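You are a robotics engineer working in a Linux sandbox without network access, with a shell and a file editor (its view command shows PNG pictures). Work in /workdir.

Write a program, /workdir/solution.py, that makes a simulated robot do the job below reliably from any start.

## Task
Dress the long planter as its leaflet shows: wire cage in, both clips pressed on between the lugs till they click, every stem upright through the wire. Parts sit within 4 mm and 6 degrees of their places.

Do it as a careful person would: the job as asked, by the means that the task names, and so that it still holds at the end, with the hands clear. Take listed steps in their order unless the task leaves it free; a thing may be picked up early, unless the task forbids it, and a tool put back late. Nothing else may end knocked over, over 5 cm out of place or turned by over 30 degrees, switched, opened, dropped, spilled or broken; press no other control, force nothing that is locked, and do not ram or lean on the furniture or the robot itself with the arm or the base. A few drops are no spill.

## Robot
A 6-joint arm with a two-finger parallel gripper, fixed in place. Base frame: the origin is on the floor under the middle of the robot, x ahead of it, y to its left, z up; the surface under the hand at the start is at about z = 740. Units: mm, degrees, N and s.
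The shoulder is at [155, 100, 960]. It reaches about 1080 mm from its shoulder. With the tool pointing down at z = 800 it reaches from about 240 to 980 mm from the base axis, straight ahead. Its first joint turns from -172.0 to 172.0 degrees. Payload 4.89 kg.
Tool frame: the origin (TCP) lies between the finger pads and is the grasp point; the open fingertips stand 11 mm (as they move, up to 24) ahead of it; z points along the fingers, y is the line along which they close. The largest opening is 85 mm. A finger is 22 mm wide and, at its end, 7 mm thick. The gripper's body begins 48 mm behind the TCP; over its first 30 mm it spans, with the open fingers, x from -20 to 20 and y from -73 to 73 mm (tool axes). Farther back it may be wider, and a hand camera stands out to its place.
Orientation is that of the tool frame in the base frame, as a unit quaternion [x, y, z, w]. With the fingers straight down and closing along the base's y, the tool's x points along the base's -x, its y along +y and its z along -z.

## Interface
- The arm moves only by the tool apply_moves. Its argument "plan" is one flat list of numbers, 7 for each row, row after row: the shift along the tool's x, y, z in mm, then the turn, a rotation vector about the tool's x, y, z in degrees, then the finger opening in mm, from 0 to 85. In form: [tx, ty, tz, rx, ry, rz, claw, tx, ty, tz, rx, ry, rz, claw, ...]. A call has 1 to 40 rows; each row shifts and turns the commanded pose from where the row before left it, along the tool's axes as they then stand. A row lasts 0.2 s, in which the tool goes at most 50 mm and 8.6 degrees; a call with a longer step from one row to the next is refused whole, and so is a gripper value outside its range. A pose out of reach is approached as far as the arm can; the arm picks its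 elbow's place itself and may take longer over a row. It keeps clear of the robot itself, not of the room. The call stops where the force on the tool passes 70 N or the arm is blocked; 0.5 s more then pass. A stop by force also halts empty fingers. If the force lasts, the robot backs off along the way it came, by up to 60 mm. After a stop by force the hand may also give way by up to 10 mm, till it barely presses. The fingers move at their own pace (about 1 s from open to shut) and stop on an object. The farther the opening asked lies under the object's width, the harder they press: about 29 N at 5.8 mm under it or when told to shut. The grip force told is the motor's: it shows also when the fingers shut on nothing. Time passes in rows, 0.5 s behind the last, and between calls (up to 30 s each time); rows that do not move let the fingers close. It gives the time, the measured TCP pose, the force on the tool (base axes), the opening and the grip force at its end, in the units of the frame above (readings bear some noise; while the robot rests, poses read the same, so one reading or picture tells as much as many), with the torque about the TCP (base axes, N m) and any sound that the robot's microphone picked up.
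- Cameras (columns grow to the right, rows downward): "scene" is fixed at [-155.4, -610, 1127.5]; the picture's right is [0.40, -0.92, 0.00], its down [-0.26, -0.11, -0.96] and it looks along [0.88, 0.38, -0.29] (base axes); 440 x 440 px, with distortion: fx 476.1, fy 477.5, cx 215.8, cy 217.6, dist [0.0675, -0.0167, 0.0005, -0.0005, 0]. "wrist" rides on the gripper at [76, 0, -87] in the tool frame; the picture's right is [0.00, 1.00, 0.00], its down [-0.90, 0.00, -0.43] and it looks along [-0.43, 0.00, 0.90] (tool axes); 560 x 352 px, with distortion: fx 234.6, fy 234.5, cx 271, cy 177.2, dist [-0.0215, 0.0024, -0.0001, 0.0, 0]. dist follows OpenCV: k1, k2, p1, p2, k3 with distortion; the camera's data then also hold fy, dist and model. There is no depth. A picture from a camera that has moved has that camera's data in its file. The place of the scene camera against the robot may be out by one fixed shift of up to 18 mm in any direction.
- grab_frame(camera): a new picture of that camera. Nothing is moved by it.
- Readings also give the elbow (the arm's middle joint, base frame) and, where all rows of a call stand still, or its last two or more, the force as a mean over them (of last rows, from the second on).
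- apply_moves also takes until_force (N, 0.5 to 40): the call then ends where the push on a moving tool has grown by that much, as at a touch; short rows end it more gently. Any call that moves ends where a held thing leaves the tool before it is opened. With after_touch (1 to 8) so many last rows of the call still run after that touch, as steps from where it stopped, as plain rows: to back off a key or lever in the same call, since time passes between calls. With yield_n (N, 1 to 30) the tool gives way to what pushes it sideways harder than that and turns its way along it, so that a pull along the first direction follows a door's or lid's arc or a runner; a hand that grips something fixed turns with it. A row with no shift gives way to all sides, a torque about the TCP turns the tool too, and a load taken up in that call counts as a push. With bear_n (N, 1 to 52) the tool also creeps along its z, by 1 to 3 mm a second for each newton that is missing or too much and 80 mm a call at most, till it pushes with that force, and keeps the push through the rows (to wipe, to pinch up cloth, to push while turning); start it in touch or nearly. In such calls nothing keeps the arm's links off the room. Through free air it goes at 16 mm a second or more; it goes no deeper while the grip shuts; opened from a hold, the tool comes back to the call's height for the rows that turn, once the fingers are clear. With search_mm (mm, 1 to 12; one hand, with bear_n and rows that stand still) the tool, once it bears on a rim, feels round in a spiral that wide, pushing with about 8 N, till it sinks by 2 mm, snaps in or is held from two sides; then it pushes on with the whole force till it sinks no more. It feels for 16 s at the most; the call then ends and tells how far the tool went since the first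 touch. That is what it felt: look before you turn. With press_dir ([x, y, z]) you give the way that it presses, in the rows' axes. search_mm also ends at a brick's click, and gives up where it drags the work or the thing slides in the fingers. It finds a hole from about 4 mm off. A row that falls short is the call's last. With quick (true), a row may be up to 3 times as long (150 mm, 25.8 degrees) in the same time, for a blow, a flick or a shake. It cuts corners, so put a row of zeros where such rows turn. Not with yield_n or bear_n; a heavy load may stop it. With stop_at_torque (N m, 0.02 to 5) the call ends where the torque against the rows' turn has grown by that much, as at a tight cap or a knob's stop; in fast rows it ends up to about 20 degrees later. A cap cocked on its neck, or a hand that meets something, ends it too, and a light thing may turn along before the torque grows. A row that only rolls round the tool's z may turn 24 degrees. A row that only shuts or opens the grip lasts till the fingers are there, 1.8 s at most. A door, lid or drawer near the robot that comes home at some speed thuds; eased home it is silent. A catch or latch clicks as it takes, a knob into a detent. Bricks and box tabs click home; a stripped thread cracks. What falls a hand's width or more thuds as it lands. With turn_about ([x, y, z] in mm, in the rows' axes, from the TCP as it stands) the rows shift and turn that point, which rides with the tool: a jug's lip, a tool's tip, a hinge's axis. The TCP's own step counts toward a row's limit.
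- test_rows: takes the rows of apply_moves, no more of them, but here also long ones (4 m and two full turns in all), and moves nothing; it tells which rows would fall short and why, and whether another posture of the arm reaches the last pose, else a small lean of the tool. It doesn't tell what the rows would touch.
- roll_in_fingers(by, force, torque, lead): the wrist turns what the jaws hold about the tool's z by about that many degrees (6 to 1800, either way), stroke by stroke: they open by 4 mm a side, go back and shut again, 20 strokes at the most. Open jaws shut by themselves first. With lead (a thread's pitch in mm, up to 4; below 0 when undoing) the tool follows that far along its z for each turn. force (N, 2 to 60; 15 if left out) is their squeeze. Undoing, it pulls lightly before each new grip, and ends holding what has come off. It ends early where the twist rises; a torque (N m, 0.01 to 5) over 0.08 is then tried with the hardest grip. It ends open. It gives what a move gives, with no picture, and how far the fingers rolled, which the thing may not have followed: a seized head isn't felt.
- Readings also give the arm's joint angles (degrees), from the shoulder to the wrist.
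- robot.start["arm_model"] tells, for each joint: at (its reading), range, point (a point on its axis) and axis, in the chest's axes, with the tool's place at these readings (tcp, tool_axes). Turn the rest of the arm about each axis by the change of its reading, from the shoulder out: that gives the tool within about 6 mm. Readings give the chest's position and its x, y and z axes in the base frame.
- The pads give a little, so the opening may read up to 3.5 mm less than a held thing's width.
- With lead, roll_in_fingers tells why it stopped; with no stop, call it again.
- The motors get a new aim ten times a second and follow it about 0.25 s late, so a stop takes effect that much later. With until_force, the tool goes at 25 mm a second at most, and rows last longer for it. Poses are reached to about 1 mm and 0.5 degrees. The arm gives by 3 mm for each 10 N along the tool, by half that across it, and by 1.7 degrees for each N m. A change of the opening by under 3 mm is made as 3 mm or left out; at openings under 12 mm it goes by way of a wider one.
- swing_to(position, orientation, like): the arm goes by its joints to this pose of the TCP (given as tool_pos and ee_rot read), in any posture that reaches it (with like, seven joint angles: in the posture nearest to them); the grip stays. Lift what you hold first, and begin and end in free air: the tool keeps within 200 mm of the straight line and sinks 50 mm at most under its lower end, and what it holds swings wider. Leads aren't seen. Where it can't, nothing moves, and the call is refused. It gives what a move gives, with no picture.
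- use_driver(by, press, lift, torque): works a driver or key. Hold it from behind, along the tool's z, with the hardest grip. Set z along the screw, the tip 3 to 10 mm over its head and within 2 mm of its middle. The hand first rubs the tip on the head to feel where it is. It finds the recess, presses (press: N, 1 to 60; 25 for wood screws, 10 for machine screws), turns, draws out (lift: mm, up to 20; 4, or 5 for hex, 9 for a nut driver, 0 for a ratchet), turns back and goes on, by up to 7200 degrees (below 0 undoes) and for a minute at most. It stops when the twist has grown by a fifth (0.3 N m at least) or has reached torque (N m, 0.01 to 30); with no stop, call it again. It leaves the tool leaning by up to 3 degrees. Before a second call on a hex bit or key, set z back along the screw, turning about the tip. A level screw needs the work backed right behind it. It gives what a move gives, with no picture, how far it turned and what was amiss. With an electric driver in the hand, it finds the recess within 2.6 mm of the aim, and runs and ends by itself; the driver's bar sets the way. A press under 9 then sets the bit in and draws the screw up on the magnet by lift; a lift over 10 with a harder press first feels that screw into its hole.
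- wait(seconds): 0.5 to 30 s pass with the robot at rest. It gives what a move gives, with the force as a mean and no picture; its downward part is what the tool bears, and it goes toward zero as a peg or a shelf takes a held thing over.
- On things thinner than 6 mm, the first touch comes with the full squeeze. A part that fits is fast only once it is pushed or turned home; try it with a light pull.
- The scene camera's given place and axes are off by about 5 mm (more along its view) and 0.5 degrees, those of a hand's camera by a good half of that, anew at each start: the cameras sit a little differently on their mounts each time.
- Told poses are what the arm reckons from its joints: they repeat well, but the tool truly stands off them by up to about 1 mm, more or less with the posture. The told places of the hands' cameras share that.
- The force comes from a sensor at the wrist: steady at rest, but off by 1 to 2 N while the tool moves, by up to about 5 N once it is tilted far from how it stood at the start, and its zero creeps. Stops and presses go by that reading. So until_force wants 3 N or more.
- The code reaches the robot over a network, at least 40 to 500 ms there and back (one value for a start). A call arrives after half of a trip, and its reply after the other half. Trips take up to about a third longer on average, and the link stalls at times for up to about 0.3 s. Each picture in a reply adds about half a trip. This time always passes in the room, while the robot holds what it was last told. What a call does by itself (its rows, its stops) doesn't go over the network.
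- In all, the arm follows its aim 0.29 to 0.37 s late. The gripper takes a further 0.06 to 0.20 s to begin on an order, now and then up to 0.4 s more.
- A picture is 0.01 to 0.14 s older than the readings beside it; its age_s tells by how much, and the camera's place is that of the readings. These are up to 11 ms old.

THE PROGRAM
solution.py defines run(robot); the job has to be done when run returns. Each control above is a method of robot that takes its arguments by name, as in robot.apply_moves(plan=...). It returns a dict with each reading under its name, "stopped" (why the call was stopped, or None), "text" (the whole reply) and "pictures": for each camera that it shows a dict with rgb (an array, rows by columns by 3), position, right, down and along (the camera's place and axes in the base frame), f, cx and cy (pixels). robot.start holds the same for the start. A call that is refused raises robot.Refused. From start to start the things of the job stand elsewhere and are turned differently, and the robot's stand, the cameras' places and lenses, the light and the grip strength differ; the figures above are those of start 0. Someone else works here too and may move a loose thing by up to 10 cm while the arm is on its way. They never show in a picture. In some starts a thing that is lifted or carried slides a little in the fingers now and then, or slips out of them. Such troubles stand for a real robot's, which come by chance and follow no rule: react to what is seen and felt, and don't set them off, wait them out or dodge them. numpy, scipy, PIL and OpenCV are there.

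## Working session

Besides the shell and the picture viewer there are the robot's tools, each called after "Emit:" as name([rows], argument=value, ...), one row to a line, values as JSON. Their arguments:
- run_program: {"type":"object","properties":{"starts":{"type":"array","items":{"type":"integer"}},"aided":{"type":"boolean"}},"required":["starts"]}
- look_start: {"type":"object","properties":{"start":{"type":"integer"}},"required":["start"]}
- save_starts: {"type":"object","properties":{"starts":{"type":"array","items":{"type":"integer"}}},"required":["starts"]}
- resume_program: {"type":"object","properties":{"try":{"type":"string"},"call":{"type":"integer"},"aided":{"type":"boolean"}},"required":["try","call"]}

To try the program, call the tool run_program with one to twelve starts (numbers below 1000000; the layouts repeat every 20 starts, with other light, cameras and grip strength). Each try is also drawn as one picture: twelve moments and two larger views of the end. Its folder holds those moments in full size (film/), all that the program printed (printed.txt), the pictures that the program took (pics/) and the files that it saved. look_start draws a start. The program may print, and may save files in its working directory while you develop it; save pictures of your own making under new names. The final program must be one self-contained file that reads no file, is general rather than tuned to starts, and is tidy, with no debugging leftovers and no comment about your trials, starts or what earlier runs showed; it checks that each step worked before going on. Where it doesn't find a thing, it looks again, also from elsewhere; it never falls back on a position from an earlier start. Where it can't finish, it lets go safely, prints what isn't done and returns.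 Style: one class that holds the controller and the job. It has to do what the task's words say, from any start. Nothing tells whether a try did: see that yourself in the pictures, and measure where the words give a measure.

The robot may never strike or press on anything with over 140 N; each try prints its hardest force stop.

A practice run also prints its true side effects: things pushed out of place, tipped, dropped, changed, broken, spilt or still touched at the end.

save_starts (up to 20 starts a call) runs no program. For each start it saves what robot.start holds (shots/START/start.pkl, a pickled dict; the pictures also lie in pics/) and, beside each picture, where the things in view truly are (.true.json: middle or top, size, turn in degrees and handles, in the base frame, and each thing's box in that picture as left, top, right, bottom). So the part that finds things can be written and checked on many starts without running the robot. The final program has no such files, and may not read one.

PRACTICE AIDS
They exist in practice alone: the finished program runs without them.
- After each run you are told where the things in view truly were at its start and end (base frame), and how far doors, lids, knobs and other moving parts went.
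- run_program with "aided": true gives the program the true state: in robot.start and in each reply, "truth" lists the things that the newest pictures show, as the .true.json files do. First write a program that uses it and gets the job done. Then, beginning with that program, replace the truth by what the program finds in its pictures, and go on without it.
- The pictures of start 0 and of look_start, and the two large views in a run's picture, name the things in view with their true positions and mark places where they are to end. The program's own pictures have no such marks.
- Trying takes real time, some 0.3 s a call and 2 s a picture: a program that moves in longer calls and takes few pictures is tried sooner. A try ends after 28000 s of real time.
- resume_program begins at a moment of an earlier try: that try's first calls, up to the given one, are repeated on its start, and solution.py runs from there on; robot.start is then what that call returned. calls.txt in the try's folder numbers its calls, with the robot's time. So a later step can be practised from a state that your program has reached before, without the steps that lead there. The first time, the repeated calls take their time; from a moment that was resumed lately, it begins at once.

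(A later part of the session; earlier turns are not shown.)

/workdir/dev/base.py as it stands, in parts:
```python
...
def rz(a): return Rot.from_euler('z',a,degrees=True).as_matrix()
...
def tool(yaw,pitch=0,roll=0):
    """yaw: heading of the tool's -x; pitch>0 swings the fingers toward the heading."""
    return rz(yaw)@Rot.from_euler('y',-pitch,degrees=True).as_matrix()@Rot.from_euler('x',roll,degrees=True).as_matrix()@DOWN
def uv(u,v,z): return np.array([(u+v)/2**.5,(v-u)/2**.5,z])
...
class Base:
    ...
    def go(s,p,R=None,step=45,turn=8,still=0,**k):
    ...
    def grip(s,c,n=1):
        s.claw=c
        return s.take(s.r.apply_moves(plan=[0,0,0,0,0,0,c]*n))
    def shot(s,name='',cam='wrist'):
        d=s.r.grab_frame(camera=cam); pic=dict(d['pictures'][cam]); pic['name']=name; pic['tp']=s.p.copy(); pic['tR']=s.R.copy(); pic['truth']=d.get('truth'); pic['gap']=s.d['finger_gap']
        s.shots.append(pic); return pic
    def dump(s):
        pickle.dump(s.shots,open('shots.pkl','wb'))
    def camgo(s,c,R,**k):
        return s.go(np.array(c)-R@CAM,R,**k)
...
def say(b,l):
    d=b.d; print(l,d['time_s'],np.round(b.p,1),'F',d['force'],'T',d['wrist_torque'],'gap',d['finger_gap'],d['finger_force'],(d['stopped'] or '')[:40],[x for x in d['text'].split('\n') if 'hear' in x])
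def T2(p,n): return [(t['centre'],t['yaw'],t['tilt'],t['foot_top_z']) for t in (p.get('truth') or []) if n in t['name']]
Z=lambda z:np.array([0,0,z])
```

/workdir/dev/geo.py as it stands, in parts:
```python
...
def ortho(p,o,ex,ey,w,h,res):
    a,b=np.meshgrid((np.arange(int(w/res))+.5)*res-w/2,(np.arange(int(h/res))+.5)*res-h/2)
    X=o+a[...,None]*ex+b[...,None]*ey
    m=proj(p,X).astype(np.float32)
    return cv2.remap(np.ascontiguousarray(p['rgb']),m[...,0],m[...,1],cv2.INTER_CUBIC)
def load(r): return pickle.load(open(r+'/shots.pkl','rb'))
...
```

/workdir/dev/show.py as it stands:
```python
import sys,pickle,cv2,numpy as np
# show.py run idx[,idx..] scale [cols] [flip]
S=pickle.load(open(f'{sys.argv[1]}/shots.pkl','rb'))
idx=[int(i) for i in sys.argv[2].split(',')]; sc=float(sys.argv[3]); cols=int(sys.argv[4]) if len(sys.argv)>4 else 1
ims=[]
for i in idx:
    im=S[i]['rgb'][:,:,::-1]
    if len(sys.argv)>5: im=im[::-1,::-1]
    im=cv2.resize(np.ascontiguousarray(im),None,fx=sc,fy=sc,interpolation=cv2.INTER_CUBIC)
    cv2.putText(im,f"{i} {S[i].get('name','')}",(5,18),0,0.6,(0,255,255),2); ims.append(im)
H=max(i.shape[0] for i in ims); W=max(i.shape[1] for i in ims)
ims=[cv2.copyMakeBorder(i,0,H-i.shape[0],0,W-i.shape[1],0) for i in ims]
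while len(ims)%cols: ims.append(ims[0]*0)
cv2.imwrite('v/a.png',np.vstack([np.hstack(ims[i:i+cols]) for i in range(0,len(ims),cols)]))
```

Emit:
resume_program(try="004_start7", call=35, aided=true)

```text
start 7: the program ran to its end; ended at 168 s after 58 calls; force stops 0; side effects: none; picture: runs/007_start7/film.png
truly, at the start (base frame, mm): long planter middle [650.0, -312.0, 783.0], turned -135.0 degrees; wire cage middle [522.0, -207.0, 790.0], turned -134.0 degrees; tall pink dahlia middle [744.0, -56.0, 845.0], turned -139.0 degrees; tall orange ranunculus middle [786.0, -104.0, 833.0], turned -139.0 degrees; tall orange ranunculus middle [476.0, -496.0, 833.0], turned -141.0 degrees; tall green sprig middle [830.0, -156.0, 845.0], turned -139.0 degrees; tall green sprig middle [518.0, -549.0, 845.0], turned -141.0 degrees; short white ranunculus middle [797.0, -209.0, 819.0], turned -139.0 degrees; short white ranunculus middle [577.0, -526.0, 819.0], turned -141.0 degrees; short white ranunculus middle [760.0, -165.0, 819.0], turned -139.0 degrees; short white ranunculus middle [541.0, -480.0, 819.0], turned -141.0 degrees; short red rose middle [722.0, -121.0, 813.0], turned -139.0 degrees; short red rose middle [505.0, -435.0, 813.0], turned -141.0 degrees; short red rose middle [684.0, -77.0, 813.0], turned -139.0 degrees; short red rose middle [468.0, -390.0, 813.0], turned -141.0 degrees; rim clip middle [640.0, 0.0, 756.0], turned -52.0 degrees
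truly, at the end (base frame, mm): long planter middle [650.0, -312.0, 783.0], turned -135.0 degrees; wire cage middle [651.0, -312.0, 796.0], turned -135.0 degrees; tall pink dahlia middle [657.0, -317.0, 845.0], turned -140.0 degrees; tall orange ranunculus middle [682.0, -285.0, 833.0], turned 130.0 degrees; tall orange ranunculus middle [476.0, -496.0, 833.0], turned -141.0 degrees; tall green sprig middle [704.0, -251.0, 844.0], turned 99.0 degrees; tall green sprig middle [518.0, -549.0, 845.0], turned -141.0 degrees; short white ranunculus middle [797.0, -209.0, 819.0], turned -139.0 degrees; short white ranunculus middle [577.0, -526.0, 819.0], turned -141.0 degrees; short white ranunculus middle [760.0, -165.0, 819.0], turned -139.0 degrees; short white ranunculus middle [541.0, -480.0, 819.0], turned -141.0 degrees; short red rose middle [722.0, -121.0, 813.0], turned -139.0 degrees; short red rose middle [505.0, -435.0, 813.0], turned -141.0 degrees; short red rose middle [684.0, -77.0, 813.0], turned -139.0 degrees; short red rose middle [468.0, -390.0, 813.0], turned -141.0 degrees; rim clip middle [725.0, -239.0, 831.0], turned 44.0 degrees
dahlia 79.5 [742.4 -58.9 942.2] F [-0.2, 0.5, 0.0] T [-0.06, -0.02, 0.03] gap 48.4 34.8  []
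[([744.0, -56.0, 845.0], -139.0, 3, [744.0, 946.0])]
up 82.9 [741.8 -58.7 990.9] F [0.1, 0.1, -0.5] T [0.0, 0.02, 0.0] gap 48.4 34.9  []
([744.0, -55.0, 1059.0], -139.0, 3, [958.0, 1160.0])
off [ 4.5  6.8 -0. ]
[([650.0, -313.0, 929.0], -139.0, 1, [830.0, 1029.0])]
in 97.3 [ 651.4 -312.9  942.3] F [0.4, 0.1, 0.6] T [-0.07, 0.04, 0.01] gap 48.4 34.7 stopped in row 23: the force on the tool []
[([651.0, -313.0, 845.0], -139.0, 1, [745.0, 945.0])]
[([656.0, -317.0, 845.0], -140.0, 6, [743.0, 947.0])]
[ 650.6 -312.1    0. ] [([656.0, -317.0, 845.0], -140.0, 6, [743.0, 947.0])]
orange 109.5 [ 785.8 -107.9  925.8] F [0.3, 0.7, 0.4] T [-0.1, 0.04, 0.01] gap 36.5 34.8  []
[([786.0, -104.0, 833.0], -140.0, 2, [745.0, 922.0])]
up 113.0 [ 785.6 -108.   975.6] F [-0.2, 0.6, -0.8] T [-0.1, -0.03, -0.03] gap 36.5 35.0  []
([785.0, -104.0, 1048.0], -140.0, 2, [960.0, 1137.0])
off [ 0.   8.6 -0. ]
[([683.0, -281.0, 918.0], 131.0, 0, [831.0, 1006.0])]
in 128.0 [ 682.5 -281.   926.2] F [0.0, 0.2, 1.0] T [-0.08, -0.03, 0.01] gap 36.5 35.1 stopped in row 23: the force on the tool []
[([682.0, -281.0, 833.0], 130.0, 0, [746.0, 921.0])]
[([681.0, -285.0, 833.0], 130.0, 3, [745.0, 922.0])]
[ 682.6 -280.4    0. ] [([681.0, -285.0, 833.0], 130.0, 3, [745.0, 922.0])]
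sprig 141.5 [ 827.8 -156.8  940.4] F [-0.5, 0.0, 1.6] T [-0.14, 0.13, 0.02] gap 20.0 35.9  []
[([830.0, -156.0, 845.0], -151.0, 3, [745.0, 946.0])]
up 144.9 [ 827.4 -156.5  989.6] F [0.2, 0.3, -0.5] T [-0.05, 0.06, -0.01] gap 20.0 36.0  []
([830.0, -155.0, 1060.0], -152.0, 3, [959.0, 1160.0])
off [ 5.5  3.4 -0. ]
[([714.0, -249.0, 929.0], 118.0, 2, [829.0, 1029.0])]
in 159.9 [ 714.2 -247.7  940.8] F [0.3, -0.1, 0.6] T [0.0, 0.06, 0.03] gap 20.0 36.4 stopped in row 23: the force on the tool []
[([714.0, -249.0, 845.0], 117.0, 2, [745.0, 945.0])]
[([704.0, -251.0, 844.0], 99.0, 8, [743.0, 946.0])]
[ 714.6 -248.8    0. ] [([704.0, -251.0, 844.0], 99.0, 8, [743.0, 946.0])]
[([657.0, -317.0, 845.0], -140.0, 6, [743.0, 947.0]), ([682.0, -285.0, 833.0], 130.0, 3, [745.0, 922.0]), ([476.0, -496.0, 833.0], -141.0, 3, [745.0, 922.0]), ([704.0, -251.0, 844.0], 99.0, 8, [743.0, 946.0]), ([518.0, -549.0, 845.0], -141.0, 3, [745.0, 946.0])]
```

```bash
cd /workdir; r=$(ls -d runs/* | tail -1); cut -c1-200 $r/printed.txt; python3 dev/show.py $r 1,3,4,6,10,11,17,21 1.1 2 f
```

```text
dahlia 79.5 [742.4 -58.9 942.2] F [-0.2, 0.5, 0.0] T [-0.06, -0.02, 0.03] gap 48.4 34.8  []
[([744.0, -56.0, 845.0], -139.0, 3, [744.0, 946.0])]
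up 82.9 [741.8 -58.7 990.9] F [0.1, 0.1, -0.5] T [0.0, 0.02, 0.0] gap 48.4 34.9  []
([744.0, -55.0, 1059.0], -139.0, 3, [958.0, 1160.0])
off [ 4.5  6.8 -0. ]
[([650.0, -313.0, 929.0], -139.0, 1, [830.0, 1029.0])]
in 97.3 [ 651.4 -312.9  942.3] F [0.4, 0.1, 0.6] T [-0.07, 0.04, 0.01] gap 48.4 34.7 stopped in row 23: the force on the tool []
[([651.0, -313.0, 845.0], -139.0, 1, [745.0, 945.0])]
[([656.0, -317.0, 845.0], -140.0, 6, [743.0, 947.0])]
[ 650.6 -312.1    0. ] [([656.0, -317.0, 845.0], -140.0, 6, [743.0, 947.0])]
orange 109.5 [ 785.8 -107.9  925.8] F [0.3, 0.7, 0.4] T [-0.1, 0.04, 0.01] gap 36.5 34.8  []
[([786.0, -104.0, 833.0], -140.0, 2, [745.0, 922.0])]
up 113.0 [ 785.6 -108.   975.6] F [-0.2, 0.6, -0.8] T [-0.1, -0.03, -0.03] gap 36.5 35.0  []
([785.0, -104.0, 1048.0], -140.0, 2, [960.0, 1137.0])
off [ 0.   8.6 -0. ]
[([683.0, -281.0, 918.0], 131.0, 0, [831.0, 1006.0])]
in 128.0 [ 682.5 -281.   926.2] F [0.0, 0.2, 1.0] T [-0.08, -0.03, 0.01] gap 36.5 35.1 stopped in row 23: the force on the tool []
[([682.0, -281.0, 833.0], 130.0, 0, [746.0, 921.0])]
[([681.0, -285.0, 833.0], 130.0, 3, [745.0, 922.0])]
[ 682.6 -280.4    0. ] [([681.0, -285.0, 833.0], 130.0, 3, [745.0, 922.0])]
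sprig 141.5 [ 827.8 -156.8  940.4] F [-0.5, 0.0, 1.6] T [-0.14, 0.13, 0.02] gap 20.0 35.9  []
[([830.0, -156.0, 845.0], -151.0, 3, [745.0, 946.0])]
up 144.9 [ 827.4 -156.5  989.6] F [0.2, 0.3, -0.5] T [-0.05, 0.06, -0.01] gap 20.0 36.0  []
([830.0, -155.0, 1060.0], -152.0, 3, [959.0, 1160.0])
off [ 5.5  3.4 -0. ]
[([714.0, -249.0, 929.0], 118.0, 2, [829.0, 1029.0])]
in 159.9 [ 714.2 -247.7  940.8] F [0.3, -0.1, 0.6] T [0.0, 0.06, 0.03] gap 20.0 36.4 stopped in row 23: the force on the tool []
[([714.0, -249.0, 845.0], 117.0, 2, [745.0, 945.0])]
[([704.0, -251.0, 844.0], 99.0, 8, [743.0, 946.0])]
[ 714.6 -248.8    0. ] [([704.0, -251.0, 844.0], 99.0, 8, [743.0, 946.0])]
[([657.0, -317.0, 845.0], -140.0, 6, [743.0, 947.0]), ([682.0, -285.0, 833.0], 130.0, 3, [745.0, 922.0]), ([476.0, -496.0, 833.0], -141.0, 3, [745.0, 922.0]), ([704.0, -251.0, 844.0], 99.0, 8, [743.0,
```

View /workdir/v/a.png

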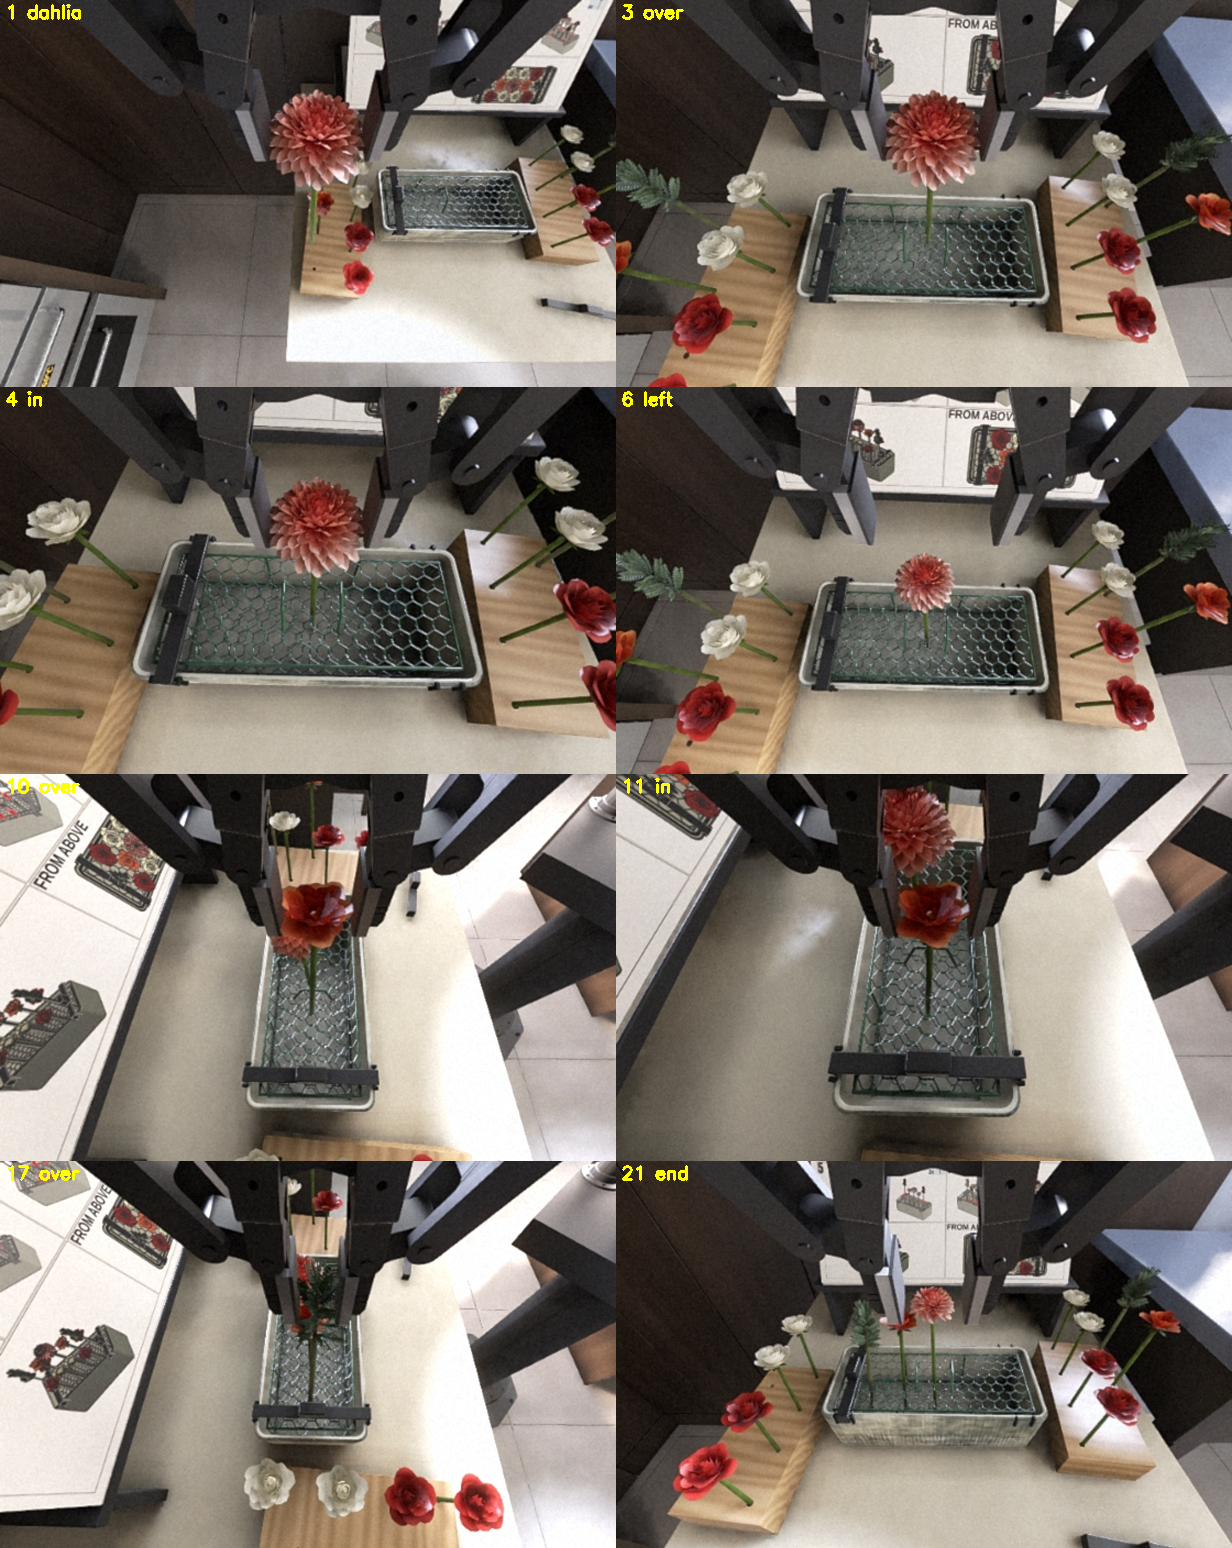

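```bash
cd /workdir; sed -n 1,22p runs/007_start7/calls.txt | tr '\n' ';'; echo; wc -l runs/007_start7/calls.txt; sed -n 36,56p runs/007_start7/calls.txt | tr '\n' ';'; python3 -c "
import json,numpy as np
np.set_printoptions(suppress=True,precision=1,linewidth=200)
for i in range(8):
    T=json.load(open(f'shots/{i}/pics/000_scene.true.json'))['things']
    A=[t for t in T if ('short' in t['name'] or 'tall' in t['name']) and sum(t['centre'][:2])>300]
    B=[t for t in T if ('short' in t['name'] or 'tall' in t['name']) and sum(t['centre'][:2])<300]
    o=[]
    for G in (A,B):
        y=np.radians(np.mean([t['yaw'] for t in G])); R=np.array([[np.cos(y),np.sin(y)],[-np.sin(y),np.cos(y)]])
        X=np.array([t['centre'][:2] for t in G])@R.T; X-=X[-4:].mean(0); o.append(' '.join('%.0f,%.0f'%tuple(x) for x in X))
    print(i,o)
"
```

```text
1 1.0 s apply_moves;2 4.4 s apply_moves;3 6.8 s apply_moves;4 7.1 s grab_frame;5 10.5 s apply_moves;6 12.9 s apply_moves;7 13.2 s grab_frame;8 15.9 s apply_moves;9 18.3 s apply_moves;10 18.6 s grab_frame;11 19.1 s grab_frame;12 24.4 s apply_moves;13 27.0 s apply_moves;14 28.6 s apply_moves;15 30.1 s apply_moves;16 30.4 s grab_frame;17 32.4 s apply_moves;18 36.0 s apply_moves;19 37.8 s apply_moves;20 38.1 s grab_frame;21 41.9 s apply_moves;22 43.6 s apply_moves;
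93 runs/007_start7/calls.txt
36 70.2 s apply_moves;37 71.8 s apply_moves;38 73.7 s apply_moves;39 75.0 s apply_moves;40 77.2 s apply_moves;41 79.5 s apply_moves;42 79.8 s grab_frame;43 82.9 s apply_moves;44 85.1 s apply_moves;45 85.4 s grab_frame;46 85.9 s grab_frame;47 88.8 s apply_moves;48 91.2 s apply_moves;49 91.5 s grab_frame;50 97.3 s apply_moves;51 97.6 s grab_frame;52 99.3 s apply_moves;53 99.7 s grab_frame;54 101.2 s apply_moves;55 101.5 s grab_frame;56 104.0 s apply_moves;0 ['-59,-64 -59,1 -59,69 -0,87 1,29 -1,-29 0,-87', '61,0 61,69 -0,87 -0,29 0,-29 0,-87']
1 ['-59,-64 -59,0 -59,68 0,87 1,29 -1,-29 -0,-87', '61,0 61,68 1,87 -0,29 -1,-29 0,-87']
2 ['-59,-64 -60,-1 -60,68 -1,87 0,29 0,-30 0,-87', '60,1 62,69 0,87 0,29 -0,-29 -0,-87']
3 ['-60,-64 -60,0 -59,68 1,87 -0,29 0,-29 -1,-87', '62,1 61,69 -0,87 -0,29 0,-29 0,-87']
4 ['-59,-63 -59,1 -58,69 1,88 -0,29 0,-29 -1,-88', '61,0 61,67 1,87 0,30 -0,-29 -0,-87']
5 ['-59,-64 -59,-0 -59,69 -0,87 0,29 -0,-29 0,-87', '61,-0 61,69 -0,87 0,29 -0,-29 0,-87']
6 ['-59,-64 -59,0 -59,68 -1,87 -1,29 0,-30 1,-87', '61,0 61,68 0,87 0,29 -0,-29 -0,-87']
7 ['-60,-64 -60,0 -59,68 1,87 -0,29 -0,-29 -0,-87', '60,0 61,68 1,87 -0,29 -1,-29 -0,-87']
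```

```bash
cd /workdir; cat > dev/e3.py <<'EOF'
def run(robot):
    b=Base(robot); b.claw=0
    n='dahlia'; py=-45.3
    b.go(b.p*[1,1,0]+Z(944),step=10); say(b,'in'); print(T2(b.shot(),n))
    foot=np.array([650.6,-312.5,746]); d=rz(py)@[-1,0,0]
    A=Rot.from_rotvec(np.cross([0,0,1],d)*np.radians(3.8)).as_matrix()
    b.go(foot+A@(b.pc-foot),A@b.Rc,step=3); say(b,'lean');  print(T2(b.shot(),n))
    b.grip(56); say(b,'open'); print(T2(b.shot(),n))
    b.grip(66); b.go(b.pc+Z(100))
    for i in range(10):
        robot.wait(seconds=30); print(T2(b.shot(),n))
    b.dump()
EOF
cat dev/base.py dev/e3.py > solution.py
```

```text
(no output)
```

Emit:
resume_program(try="007_start7", call=49, aided=true)

```text
start 7: the program ran to its end; ended at 416 s after 28 calls; force stops 0; side effects: none; picture: runs/008_start7/film.png
truly, at the start (base frame, mm): long planter middle [650.0, -312.0, 783.0], turned -135.0 degrees; wire cage middle [522.0, -207.0, 790.0], turned -134.0 degrees; tall pink dahlia middle [744.0, -56.0, 845.0], turned -139.0 degrees; tall orange ranunculus middle [786.0, -104.0, 833.0], turned -139.0 degrees; tall orange ranunculus middle [476.0, -496.0, 833.0], turned -141.0 degrees; tall green sprig middle [830.0, -156.0, 845.0], turned -139.0 degrees; tall green sprig middle [518.0, -549.0, 845.0], turned -141.0 degrees; short white ranunculus middle [797.0, -209.0, 819.0], turned -139.0 degrees; short white ranunculus middle [577.0, -526.0, 819.0], turned -141.0 degrees; short white ranunculus middle [760.0, -165.0, 819.0], turned -139.0 degrees; short white ranunculus middle [541.0, -480.0, 819.0], turned -141.0 degrees; short red rose middle [722.0, -121.0, 813.0], turned -139.0 degrees; short red rose middle [505.0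, -435.0, 813.0], turned -141.0 degrees; short red rose middle [684.0, -77.0, 813.0], turned -139.0 degrees; short red rose middle [468.0, -390.0, 813.0], turned -141.0 degrees; rim clip middle [640.0, 0.0, 756.0], turned -52.0 degrees
truly, at the end (base frame, mm): long planter middle [650.0, -312.0, 783.0], turned -135.0 degrees; wire cage middle [649.0, -312.0, 796.0], turned -135.0 degrees; tall pink dahlia middle [644.0, -306.0, 845.0], turned -140.0 degrees; tall orange ranunculus middle [786.0, -104.0, 833.0], turned -139.0 degrees; tall orange ranunculus middle [476.0, -496.0, 833.0], turned -141.0 degrees; tall green sprig middle [830.0, -156.0, 845.0], turned -139.0 degrees; tall green sprig middle [518.0, -549.0, 845.0], turned -141.0 degrees; short white ranunculus middle [797.0, -209.0, 819.0], turned -139.0 degrees; short white ranunculus middle [577.0, -526.0, 819.0], turned -141.0 degrees; short white ranunculus middle [760.0, -165.0, 819.0], turned -139.0 degrees; short white ranunculus middle [541.0, -480.0, 819.0], turned -141.0 degrees; short red rose middle [722.0, -121.0, 813.0], turned -139.0 degrees; short red rose middle [505.0, -435.0, 813.0], turned -141.0 degrees; short red rose middle [684.0, -77.0, 813.0], turned -139.0 degrees; short red rose middle [468.0, -390.0, 813.0], turned -141.0 degrees; rim clip middle [725.0, -239.0, 831.0], turned 44.0 degrees
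in 94.4 [ 649.8 -313.5  943.6] F [0.9, 0.2, -0.1] T [-0.02, 0.13, 0.01] gap 48.4 35.2  []
[([649.0, -314.0, 847.0], -139.0, 1, [747.0, 947.0])]
lean 96.9 [ 640.4 -304.5  943.7] F [1.1, -0.4, -0.1] T [0.06, 0.03, -0.01] gap 48.4 34.8  []
[([644.0, -310.0, 847.0], -139.0, 2, [746.0, 947.0])]
open 98.9 [ 640.4 -304.6  943.6] F [0.4, -0.4, 0.0] T [0.05, 0.07, -0.01] gap 56.3 0.1  []
[([644.0, -306.0, 845.0], -140.0, 5, [744.0, 946.0])]
[([644.0, -306.0, 845.0], -140.0, 5, [744.0, 946.0])]
[([644.0, -306.0, 845.0], -140.0, 5, [744.0, 946.0])]
[([644.0, -306.0, 845.0], -140.0, 5, [744.0, 946.0])]
[([644.0, -306.0, 845.0], -140.0, 5, [744.0, 946.0])]
[([644.0, -306.0, 845.0], -140.0, 5, [744.0, 946.0])]
[([644.0, -306.0, 845.0], -140.0, 5, [744.0, 946.0])]
[([644.0, -306.0, 845.0], -140.0, 5, [744.0, 946.0])]
[([644.0, -306.0, 845.0], -140.0, 5, [744.0, 946.0])]
[([644.0, -306.0, 845.0], -140.0, 5, [744.0, 946.0])]
[([644.0, -306.0, 845.0], -140.0, 5, [744.0, 946.0])]
```

```bash
cd /workdir; cat > dev/e3.py <<'EOF'
def run(robot):
    b=Base(robot)
    b.go([b.p[0],b.p[1],1100])
    b.go([240,-440,1100],tool(23.5)); b.go([240,-440,930])
    for c in (85,36,5):
        b.grip(c); b.shot('g%d'%c,'scene')
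    b.grip(36); b.go(b.pc,tool(-66.5)); b.shot('side','scene')
    b.grip(85); b.go([240,-440,1100],tool(-45)); b.go(uv(600,226,1100),tool(-45))
    for u in (560,620,680):
        b.camgo(uv(u,250,990),tool(45,60)); b.shot('side')
        b.camgo(uv(u,250,880),tool(45,60)); b.shot('side')
        b.camgo(uv(u,250,920),tool(45,60)); b.shot('side')
        b.camgo(uv(u,250,990),tool(45,60))
    b.dump()
EOF
cat dev/base.py dev/e3.py > solution.py
```

```text
(no output)
```

Emit:
run_program(starts=[0], aided=true)

```text
start 0: the program ran to its end; ended at 46 s after 36 calls; force stops 0; side effects: none; picture: runs/009_start0/film.png
truly, at the start (base frame, mm): long planter middle [653.0, -328.0, 783.0], turned -149.0 degrees; wire cage middle [509.0, -208.0, 790.0], turned -135.0 degrees; tall pink dahlia middle [722.0, -39.0, 845.0], turned -136.0 degrees; tall orange ranunculus middle [767.0, -86.0, 833.0], turned -136.0 degrees; tall orange ranunculus middle [429.0, -480.0, 833.0], turned -137.0 degrees; tall green sprig middle [814.0, -135.0, 845.0], turned -136.0 degrees; tall green sprig middle [476.0, -530.0, 845.0], turned -137.0 degrees; short white ranunculus middle [785.0, -189.0, 819.0], turned -136.0 degrees; short white ranunculus middle [533.0, -502.0, 819.0], turned -137.0 degrees; short white ranunculus middle [744.0, -148.0, 819.0], turned -136.0 degrees; short white ranunculus middle [493.0, -459.0, 819.0], turned -137.0 degrees; short red rose middle [704.0, -105.0, 813.0], turned -136.0 degrees; short red rose middle [453.0, -417.0, 813.0], turned -137.0 degrees; short red rose middle [663.0, -64.0, 813.0], turned -136.0 degrees; short red rose middle [414.0, -375.0, 813.0], turned -137.0 degrees; rim clip middle [626.0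, -17.0, 756.0], turned -42.0 degrees
truly, at the end (base frame, mm): long planter middle [653.0, -328.0, 783.0], turned -149.0 degrees; wire cage middle [509.0, -208.0, 790.0], turned -135.0 degrees; tall pink dahlia middle [722.0, -39.0, 845.0], turned -136.0 degrees; tall orange ranunculus middle [767.0, -86.0, 833.0], turned -136.0 degrees; tall orange ranunculus middle [429.0, -480.0, 833.0], turned -137.0 degrees; tall green sprig middle [814.0, -135.0, 845.0], turned -136.0 degrees; tall green sprig middle [476.0, -530.0, 845.0], turned -137.0 degrees; short white ranunculus middle [785.0, -189.0, 819.0], turned -136.0 degrees; short white ranunculus middle [533.0, -502.0, 819.0], turned -137.0 degrees; short white ranunculus middle [744.0, -148.0, 819.0], turned -136.0 degrees; short white ranunculus middle [493.0, -459.0, 819.0], turned -137.0 degrees; short red rose middle [704.0, -105.0, 813.0], turned -136.0 degrees; short red rose middle [453.0, -417.0, 813.0], turned -137.0 degrees; short red rose middle [663.0, -64.0, 813.0], turned -136.0 degrees; short red rose middle [414.0, -375.0, 813.0], turned -137.0 degrees; rim clip middle [626.0, -17.0, 756.0], turned -42.0 degrees
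```

```bash
cd /workdir/dev; python3 -c "
from geo import *
S=load('../runs/009_start0')
def grid(im,res,step,w,h):
    im=np.ascontiguousarray(im)
    for a in np.arange(-200,201,step):
        x=int((a+w/2)/res); y=int((a+h/2)/res)
        c=(0,255,255) if a==0 else (255,255,0)
        for b in np.arange(-200,201,step):
            cv2.circle(im,(x,int((b+h/2)/res)),1,c if b else (0,255,255),-1)
    return im
o=[]
for i in (1,3):
    p=S[i]; ex=rz(23.5)@[0,-1,0]
    o.append(grid((255*(ortho(p,p['tp']+[0,0,80],ex,np.array([0,0,-1]),240,240,.4)/255)**.7).astype('uint8'),.4,20,240,240))
top=np.hstack(o)
o=[]
for c,i,z in (((722,-39),6,920),((767,-86),9,920),((814,-135),12,920),((785,-189),11,880),((704,-105),8,880)):
    p=S[i]; X=np.array([c[0],c[1]-2,z]); d=X-p['position']; d[2]=0; d/=np.linalg.norm(d); ex=np.cross(d,[0,0,1])
    o.append(grid(ortho(p,X,ex,np.array([0,0,-1]),60,100,.25),.25,10,60,100))
cv2.imwrite('../v/a.png',np.vstack([top,np.hstack(o)])[:,:,::-1])
"
```

```text
(no output)
```

View /workdir/v/a.png

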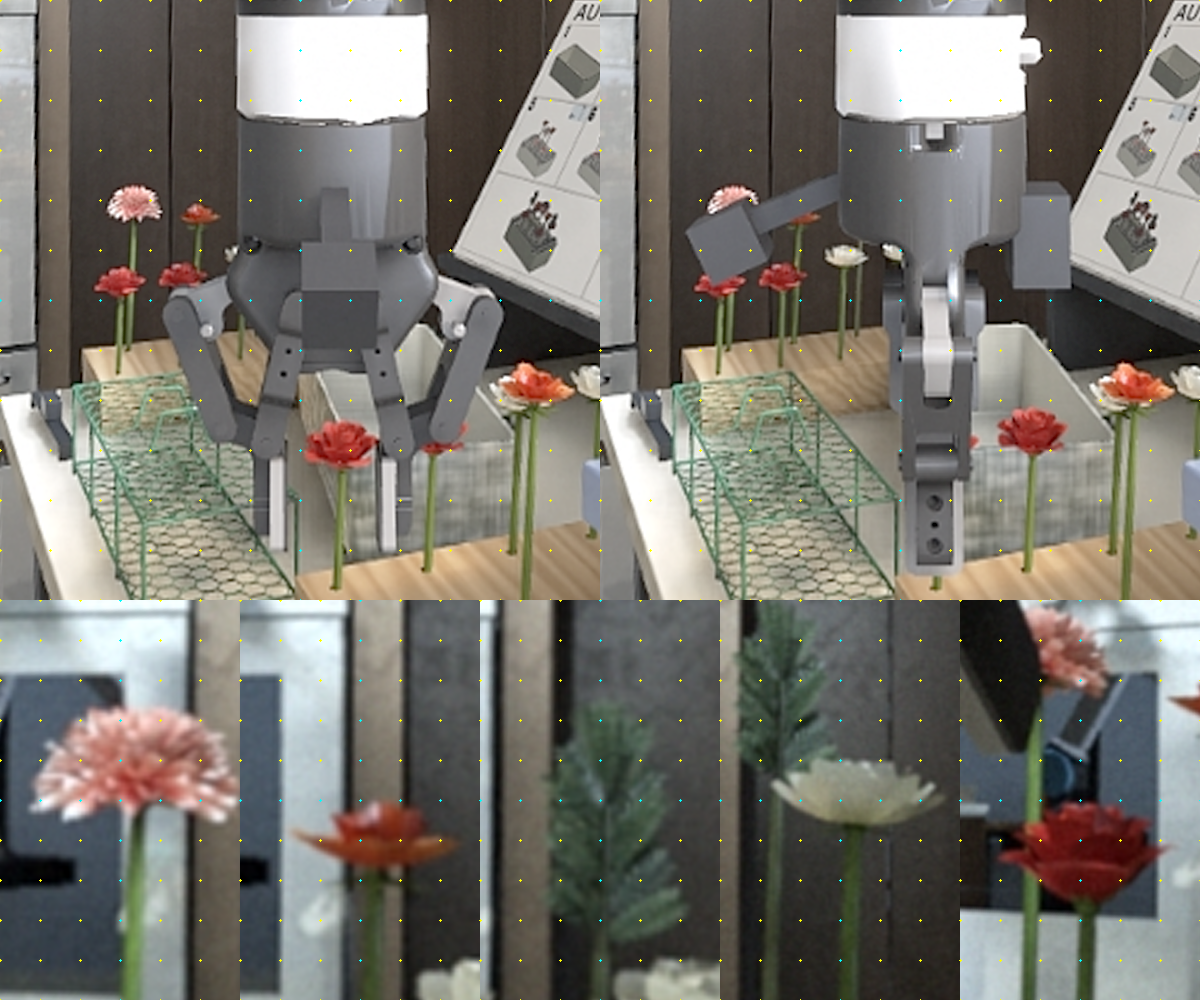

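```bash
cd /workdir; cat > dev/e3.py <<'EOF'
def run(robot):
    b=Base(robot); b.claw=0
    n='dahlia'; py=-45.3
    b.go(b.p*[1,1,0]+Z(948)+[.5,.8,0],step=10); say(b,'in'); print(T2(b.shot(),n))
    for f in (8,15,25):
        b.go(b.pc-Z(15),step=1,until_force=f); say(b,'press'); print(T2(b.shot(),n))
    b.grip(56); say(b,'open'); print(T2(b.shot(),n))
    b.grip(66); b.go(b.pc+Z(100)); p=b.shot(); print(T2(p,n),T2(p,'cage'))
    b.dump()
EOF
cat dev/base.py dev/e3.py > solution.py
```

```text
(no output)
```

Emit:
resume_program(try="007_start7", call=49, aided=true)

```text
start 7: the program ran to its end; ended at 112 s after 13 calls; force stops 0; side effects: none; picture: runs/010_start7/film.png
truly, at the start (base frame, mm): long planter middle [650.0, -312.0, 783.0], turned -135.0 degrees; wire cage middle [522.0, -207.0, 790.0], turned -134.0 degrees; tall pink dahlia middle [744.0, -56.0, 845.0], turned -139.0 degrees; tall orange ranunculus middle [786.0, -104.0, 833.0], turned -139.0 degrees; tall orange ranunculus middle [476.0, -496.0, 833.0], turned -141.0 degrees; tall green sprig middle [830.0, -156.0, 845.0], turned -139.0 degrees; tall green sprig middle [518.0, -549.0, 845.0], turned -141.0 degrees; short white ranunculus middle [797.0, -209.0, 819.0], turned -139.0 degrees; short white ranunculus middle [577.0, -526.0, 819.0], turned -141.0 degrees; short white ranunculus middle [760.0, -165.0, 819.0], turned -139.0 degrees; short white ranunculus middle [541.0, -480.0, 819.0], turned -141.0 degrees; short red rose middle [722.0, -121.0, 813.0], turned -139.0 degrees; short red rose middle [505.0, -435.0, 813.0], turned -141.0 degrees; short red rose middle [684.0, -77.0, 813.0], turned -139.0 degrees; short red rose middle [468.0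, -390.0, 813.0], turned -141.0 degrees; rim clip middle [640.0, 0.0, 756.0], turned -52.0 degrees
truly, at the end (base frame, mm): long planter middle [650.0, -312.0, 783.0], turned -135.0 degrees; wire cage middle [650.0, -312.0, 796.0], turned -135.0 degrees; tall pink dahlia middle [657.0, -317.0, 845.0], turned -138.0 degrees; tall orange ranunculus middle [786.0, -104.0, 833.0], turned -139.0 degrees; tall orange ranunculus middle [476.0, -496.0, 833.0], turned -141.0 degrees; tall green sprig middle [830.0, -156.0, 845.0], turned -139.0 degrees; tall green sprig middle [518.0, -549.0, 845.0], turned -141.0 degrees; short white ranunculus middle [797.0, -209.0, 819.0], turned -139.0 degrees; short white ranunculus middle [577.0, -526.0, 819.0], turned -141.0 degrees; short white ranunculus middle [760.0, -165.0, 819.0], turned -139.0 degrees; short white ranunculus middle [541.0, -480.0, 819.0], turned -141.0 degrees; short red rose middle [722.0, -121.0, 813.0], turned -139.0 degrees; short red rose middle [505.0, -435.0, 813.0], turned -141.0 degrees; short red rose middle [684.0, -77.0, 813.0], turned -139.0 degrees; short red rose middle [468.0, -390.0, 813.0], turned -141.0 degrees; rim clip middle [725.0, -239.0, 831.0], turned 44.0 degrees
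in 94.2 [ 650.4 -311.3  947.8] F [0.0, 0.4, 0.4] T [-0.07, -0.01, 0.02] gap 48.4 35.7  []
[([650.0, -312.0, 851.0], -139.0, 1, [751.0, 951.0])]
press 98.1 [ 650.2 -312.1  942.1] F [0.4, 0.2, 0.3] T [-0.06, -0.03, 0.0] gap 48.4 34.6 stopped in row 12: the force on the tool []
[([650.0, -312.0, 845.0], -139.0, 1, [745.0, 945.0])]
press 101.4 [ 650.5 -312.9  942.1] F [0.6, 0.0, 0.7] T [0.02, 0.02, -0.02] gap 48.4 34.9 stopped in row 10: the force on the tool []
[([650.0, -313.0, 845.0], -139.0, 2, [745.0, 945.0])]
press 105.7 [ 650.5 -312.9  942. ] F [1.0, 0.2, 1.8] T [-0.05, -0.03, -0.02] gap 48.4 35.0 stopped in row 15: the force on the tool []
[([649.0, -313.0, 845.0], -139.0, 2, [745.0, 946.0])]
open 107.8 [ 650.6 -312.   941. ] F [0.4, 0.7, 0.2] T [-0.1, 0.06, 0.01] gap 56.3 0.2  []
[([657.0, -317.0, 845.0], -138.0, 8, [742.0, 947.0])]
[([657.0, -317.0, 845.0], -138.0, 8, [742.0, 947.0])] [([650.0, -312.0, 796.0], -135.0, 0, [746.0, 846.0])]
```

```bash
cd /workdir; python3 -c "
import cv2
im=cv2.imread('runs/010_start7/film.png'); cv2.imwrite('v/a.png',im[600:])"
```

```text
(no output)
```

View /workdir/v/a.png

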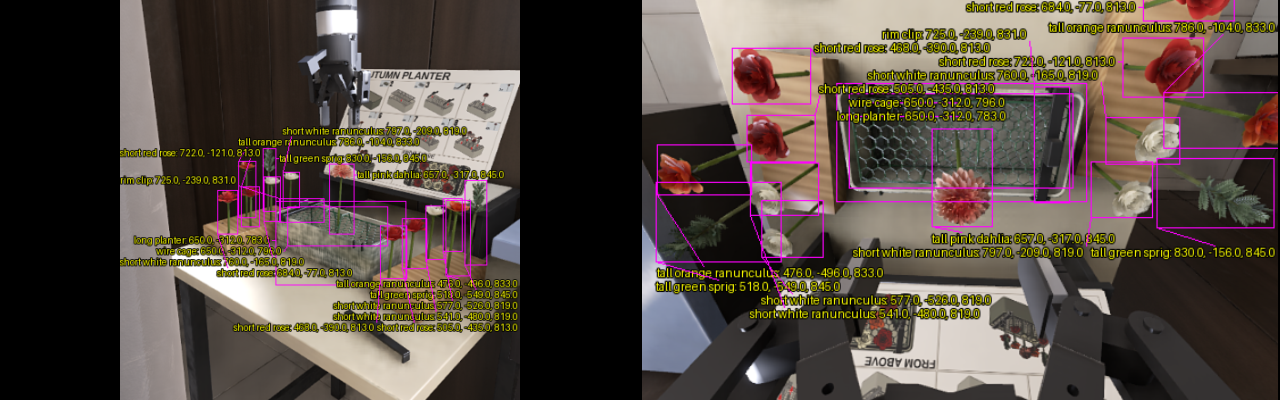

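```bash
cd /workdir/dev; cat > clear.py <<'EOF'
import numpy as np, itertools
from scipy.spatial.transform import Rotation as Rot
from scipy.ndimage import distance_transform_edt, map_coordinates
import cv2
np.set_printoptions(suppress=True,precision=1,linewidth=200)
PROF=dict(dahlia=[(170,8),(171,22),(176,25.5),(186,23),(195,16),(200,5)],orange=[(156,4),(159,12),(164,20.5),(167,20),(176,10)],
 sprig=[(140,5),(143,14),(150,18),(175,16),(190,10),(200,3)],white=[(128,5),(131,14),(137,20.5),(143,18),(147,10)],red=[(110,4),(114,11),(123,20.5),(131,18),(136,10)])
RIM=dict(dahlia=178,orange=165,sprig=175,white=138,red=124); GAP=dict(dahlia=48.5,orange=37,sprig=22,white=35.5,red=36)
SDF={}
for k,p in PROF.items():
    m=np.zeros((800,400),np.uint8)
    pts=[(0,p[0][0])]+[(r,h) for h,r in p]+[(0,p[-1][0])]
    cv2.fillPoly(m,[np.int32(np.array(pts)*2)],1); m[:p[0][0]*2,:6]=1
    SDF[k]=(distance_transform_edt(1-m)-distance_transform_edt(m))/2
def dirv(a): return np.array([np.cos(np.radians(a)),np.sin(np.radians(a)),0])
def axis(az,t): return dirv(az)*np.sin(np.radians(t))+np.array([0,0,np.cos(np.radians(t))])
def dist(P,st):
    k,foot,ax=st; q=P-foot; h=q@ax; r=np.linalg.norm(q-h[:,None]*ax,axis=1)
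    return map_coordinates(SDF[k],[h*2,r*2],order=0,mode='nearest').min()
def grip_pts(g):
    P=[]
    for z,hx,y0,y1 in [(0,11,0,7),(-4,11,0,9),(-8,11,0,11),(-14,11,0,12),(-20,11,0,12),(-28,11,0,12),(-36,11,0,12),(-38,14,0,26),(-44,14,0,28),(-52,14,0,31),(-60,15,-6,35),(-70,20,-g/2,39),(-85,20,-g/2,45),(-100,20,-g/2,50)]:
        for x in np.linspace(-hx,hx,5):
            for y in np.linspace(y0,y1,max(2,int((y1-y0)/5)+1)):
                P+= [(x,g/2+y,z),(x,-g/2-y,z)]
    return np.array(P,float)   # z from the tip
def head_pts(k):
    return np.array([(r*np.cos(a),r*np.sin(a),h) for h,r in PROF[k] for a in np.arange(24)*np.pi/12])
def toolR(psi,al):
    z=-axis(psi,al); x=dirv(psi)*np.cos(np.radians(al))-np.array([0,0,np.sin(np.radians(al))]); return np.c_[x,np.cross(z,x),z]
F=1.2;T=3.2
def stem(k,c,lean): return (k,np.array([*c,0.])+F*dirv(lean),axis(lean,T))
def clearance(k,c,lean,psi,al,others,t=11,extra=0,op=6):
    _,foot,ax=stem(k,c,lean); R=toolR(psi,al); C=foot+ax*RIM[k]
    A=Rot.align_vectors([ax],[[0,0,1]])[0].as_matrix()
    H=head_pts(k)@A.T+foot
    G=(grip_pts(GAP[k])+[0,0,t])@R.T+C; Go=(grip_pts(GAP[k]+op)+[0,0,t])@R.T+C
    Ps=[];Hs=[]
    for up in range(0,80,4):
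        e=extra*np.clip((up-14)/12,0,1); B=Rot.from_rotvec(np.cross([0,0,1],dirv(psi))*np.radians(e)).as_matrix()
        piv=foot+np.array([0,0,up])+ax*max(74-up,0)
        Ps.append((G+[0,0,up]-piv)@B.T+piv); Hs.append((H+[0,0,up]-piv)@B.T+piv)
    for s in (0,8,16,24): Ps.append(Go-R[:,2]*s)
    Ps=np.vstack(Ps);Hs=np.vstack(Hs)
    if not others: return 99,99
    return min(dist(Ps,o) for o in others),min(dist(Hs,o) for o in others)
def best(k,c,lean,others,psis,als=(25,35,45),extra=0):
    r=[(min(*(q:=clearance(k,c,lean,p,a,others,extra=extra))),q,p,a) for p in psis for a in als]
    return max(r,key=lambda x:(round(x[0]),x[1][0]))
if __name__=='__main__':
  for dl,ol in ((270,330),(270,30),(270,270),(270,90)):
    mid=[stem('dahlia',(0,0),dl),stem('orange',(45,0),ol),stem('orange',(-45,0),180-ol),stem('sprig',(90,0),ol),stem('sprig',(-90,0),180-ol)]
    print('dahlia',dl,'orange',ol,best('orange',(45,0),ol,mid[:1],(-60,-30,0,30)))
    for sy in (1,-1):
      psis=[sy*p for p in (15,30,45,60,75,90)]
      for l1 in (90,30,330):
        w1=stem('white',(-22.5,sy*39),sy*(180-l1))
        b1=best('white',(22.5,sy*39),sy*l1,mid,psis,extra=6)
        print('  row',sy,'first',l1,'%.1f'%b1[0],np.array(b1[1]),b1[2:],end=' | second ')
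        for l2 in (90,30):
            b=best('white',(22.5,sy*39),sy*l2,mid+[w1],psis,extra=6); print(l2,'%.1f'%b[0],b[2:],end=' ')
        print('| red',end=' ')
        for l3 in (90,30):
            b=best('red',(67.5,sy*39),sy*l3,mid+[stem('white',(22.5,sy*39),sy*l1)],psis,extra=6); print(l3,'%.1f'%b[0],b[2:],end=' ')
        print()
EOF
time python3 clear.py
```

```text
dahlia 270 orange 330 (np.float64(8.5), (np.float64(16.0), np.float64(8.5)), 0, 25)
  row 1 first 90 24.4 [24.4 24.6] (90, 25) | second 90 -1.8 (45, 25) 30 2.5 (45, 35) | red 90 -0.5 (45, 25) 30 3.8 (45, 35) 
  row 1 first 30 18.2 [20.1 18.2] (90, 25) | second 90 5.0 (45, 45) 30 8.1 (75, 45) | red 90 -2.2 (30, 45) 30 -2.0 (45, 25) 
  row 1 first 330 11.0 [12.4 11. ] (90, 25) | second 90 7.6 (45, 45) 30 8.7 (75, 45) | red 90 -0.7 (45, 35) 30 2.5 (45, 35) 
  row -1 first 90 7.5 [8.5 7.5] (-75, 35) | second 90 -2.9 (-45, 45) 30 1.0 (-75, 45) | red 90 -2.1 (-45, 45) 30 0.5 (-60, 35) 
  row -1 first 30 4.6 [4.6 8. ] (-75, 35) | second 90 1.8 (-60, 25) 30 4.6 (-75, 35) | red 90 -4.6 (-45, 45) 30 -2.9 (-45, 45) 
  row -1 first 330 -2.2 [-2.2  1. ] (-75, 25) | second 90 4.5 (-60, 45) 30 4.6 (-75, 35) | red 90 -0.7 (-45, 45) 30 -1.4 (-60, 25) 
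dahlia 270 orange 30 (np.float64(10.5), (np.float64(15.074813431681335), np.float64(10.5)), 30, 25)
  row 1 first 90 14.3 [14.3 16.4] (90, 25) | second 90 -2.9 (45, 45) 30 1.0 (75, 45) | red 90 -2.1 (45, 45) 30 0.5 (60, 35) 
  row 1 first 30 9.4 [10.6  9.4] (90, 25) | second 90 1.8 (60, 25) 30 7.8 (90, 25) | red 90 -4.6 (45, 45) 30 -2.9 (45, 45) 
  row 1 first 330 2.9 [2.9 3.2] (90, 35) | second 90 4.5 (60, 45) 30 8.5 (90, 35) | red 90 -0.7 (45, 45) 30 -1.4 (60, 25) 
  row -1 first 90 7.5 [13.7  7.5] (-60, 35) | second 90 -1.8 (-45, 25) 30 2.5 (-45, 35) | red 90 -0.5 (-45, 25) 30 3.8 (-45, 35) 
  row -1 first 30 8.0 [9.6 8. ] (-75, 25) | second 90 5.0 (-45, 45) 30 8.0 (-75, 45) | red 90 -2.2 (-30, 45) 30 -2.0 (-45, 25) 
  row -1 first 330 1.0 [1.1 1. ] (-75, 25) | second 90 7.5 (-45, 45) 30 8.0 (-75, 45) | red 90 -0.7 (-45, 35) 30 2.5 (-45, 35) 
dahlia 270 orange 270 (np.float64(-1.118033988749895), (np.float64(10.0), np.float64(-1.118033988749895)), 0, 25)
  row 1 first 90 25.5 [29.1 25.5] (90, 25) | second 90 3.2 (30, 45) 30 4.1 (30, 45) | red 90 2.5 (30, 45) 30 5.0 (30, 45) 
  row 1 first 30 19.6 [25.2 19.6] (90, 25) | second 90 6.3 (45, 25) 30 8.9 (45, 45) | red 90 -1.8 (30, 35) 30 2.5 (30, 45) 
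  row 1 first 330 11.8 [16.5 11.8] (90, 25) | second 90 11.0 (45, 35) 30 10.3 (60, 25) | red 90 -0.7 (30, 45) 30 4.5 (30, 45) 
  row -1 first 90 6.5 [7.6 6.5] (-90, 25) | second 90 -3.8 (-45, 35) 30 0.5 (-75, 35) | red 90 -4.0 (-45, 35) 30 -0.5 (-75, 45) 
  row -1 first 30 2.5 [3.6 2.5] (-90, 25) | second 90 1.5 (-75, 45) 30 2.5 (-90, 25) | red 90 -4.6 (-45, 45) 30 -4.7 (-60, 35) 
  row -1 first 330 -4.3 [-4.3 -4.2] (-75, 25) | second 90 2.2 (-90, 45) 30 2.5 (-90, 25) | red 90 -2.1 (-60, 25) 30 -2.8 (-60, 25) 
dahlia 270 orange 90 (np.float64(4.0), (np.float64(12.589678312014172), np.float64(4.0)), 30, 25)
  row 1 first 90 7.4 [9.9 7.4] (90, 25) | second 90 -3.8 (45, 35) 30 0.5 (75, 35) | red 90 -4.0 (45, 35) 30 -0.5 (75, 45) 
  row 1 first 30 2.5 [5.6 2.5] (90, 25) | second 90 1.5 (75, 45) 30 2.5 (90, 25) | red 90 -4.6 (45, 45) 30 -4.7 (60, 35) 
  row 1 first 330 -3.2 [-1.4 -3.2] (90, 25) | second 90 2.2 (90, 45) 30 2.5 (90, 25) | red 90 -2.1 (60, 25) 30 -2.8 (60, 25) 
  row -1 first 90 7.5 [17.   7.5] (-60, 25) | second 90 3.2 (-30, 45) 30 4.1 (-30, 45) | red 90 2.5 (-30, 45) 30 5.0 (-30, 45) 
  row -1 first 30 8.9 [8.9 9. ] (-45, 45) | second 90 6.3 (-45, 25) 30 8.9 (-45, 45) | red 90 -1.8 (-30, 35) 30 2.5 (-30, 45) 
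  row -1 first 330 2.0 [6. 2.] (-60, 25) | second 90 7.5 (-45, 35) 30 8.9 (-45, 45) | red 90 -0.7 (-30, 45) 30 4.5 (-30, 45) 
real	0m30.405s
user	0m30.411s
sys	0m0.112s
```

```bash
cd /workdir; cat >> dev/base.py <<'EOF'
def aim(b,target,yaw,pitch,dist,name,lift=10):
    R=tool(yaw,pitch); a=np.radians(25.4-lift); ray=R@np.array([-np.sin(a),0,np.cos(a)])
    b.camgo(target-ray*dist,R); return b.shot(name)
EOF
cat > dev/e3.py <<'EOF'
def run(robot):
    b=Base(robot)
    b.go([b.p[0],b.p[1],1200])
    b.go(uv(560,226,1200),tool(-45)); b.shot('over')
    C=uv(506,220,814); P=uv(679,226,827)
    for yaw,pi,d in ((-45,-15,240),(-45,25,250),(-135,-5,260),(45,-5,260),(-45,-35,260)): aim(b,C,yaw,pi,d,'cage')
    for yaw,pi,d in ((-45,-15,240),(-45,10,250),(-135,-15,270),(45,-15,270)): aim(b,P,yaw,pi,d,'planter')
    for sg,v,u in ((1,455,630),(-1,-5,660)):
        T=uv(u,v,860)
        for yaw,pi,d in ((-45+sg*90,35,280),(-45+sg*50,30,290),(-45+sg*90,-15,290),(-45+sg*10,25,300)): aim(b,T,yaw,pi,d,'rack')
        aim(b,uv(468,223+sg*214,756),-45,-15,300,'clip')
    b.dump()
EOF
cat dev/base.py dev/e3.py > solution.py; python3 -c "
import pickle,numpy as np
np.set_printoptions(suppress=True,precision=0,linewidth=200)
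o=[]
for i in range(20):
    p=pickle.load(open(f'shots/{i}/start.pkl','rb'))['pictures']['scene']
    X=p['position']+p['along']*(870-p['position'][2])/p['along'][2]; o.append([(X[0]-X[1])/2**.5,(X[0]+X[1])/2**.5])
print(np.array(o).T)
"
```

```text
[[636. 643. 618. 615. 633. 653. 626. 685. 641. 600. 642. 610. 548. 603. 644. 634. 634. 680. 649. 612.]
 [263. 222. 248. 248. 194. 300. 213. 287. 297. 240. 163. 231. 147. 186. 272. 177. 255. 363. 192. 177.]]
```

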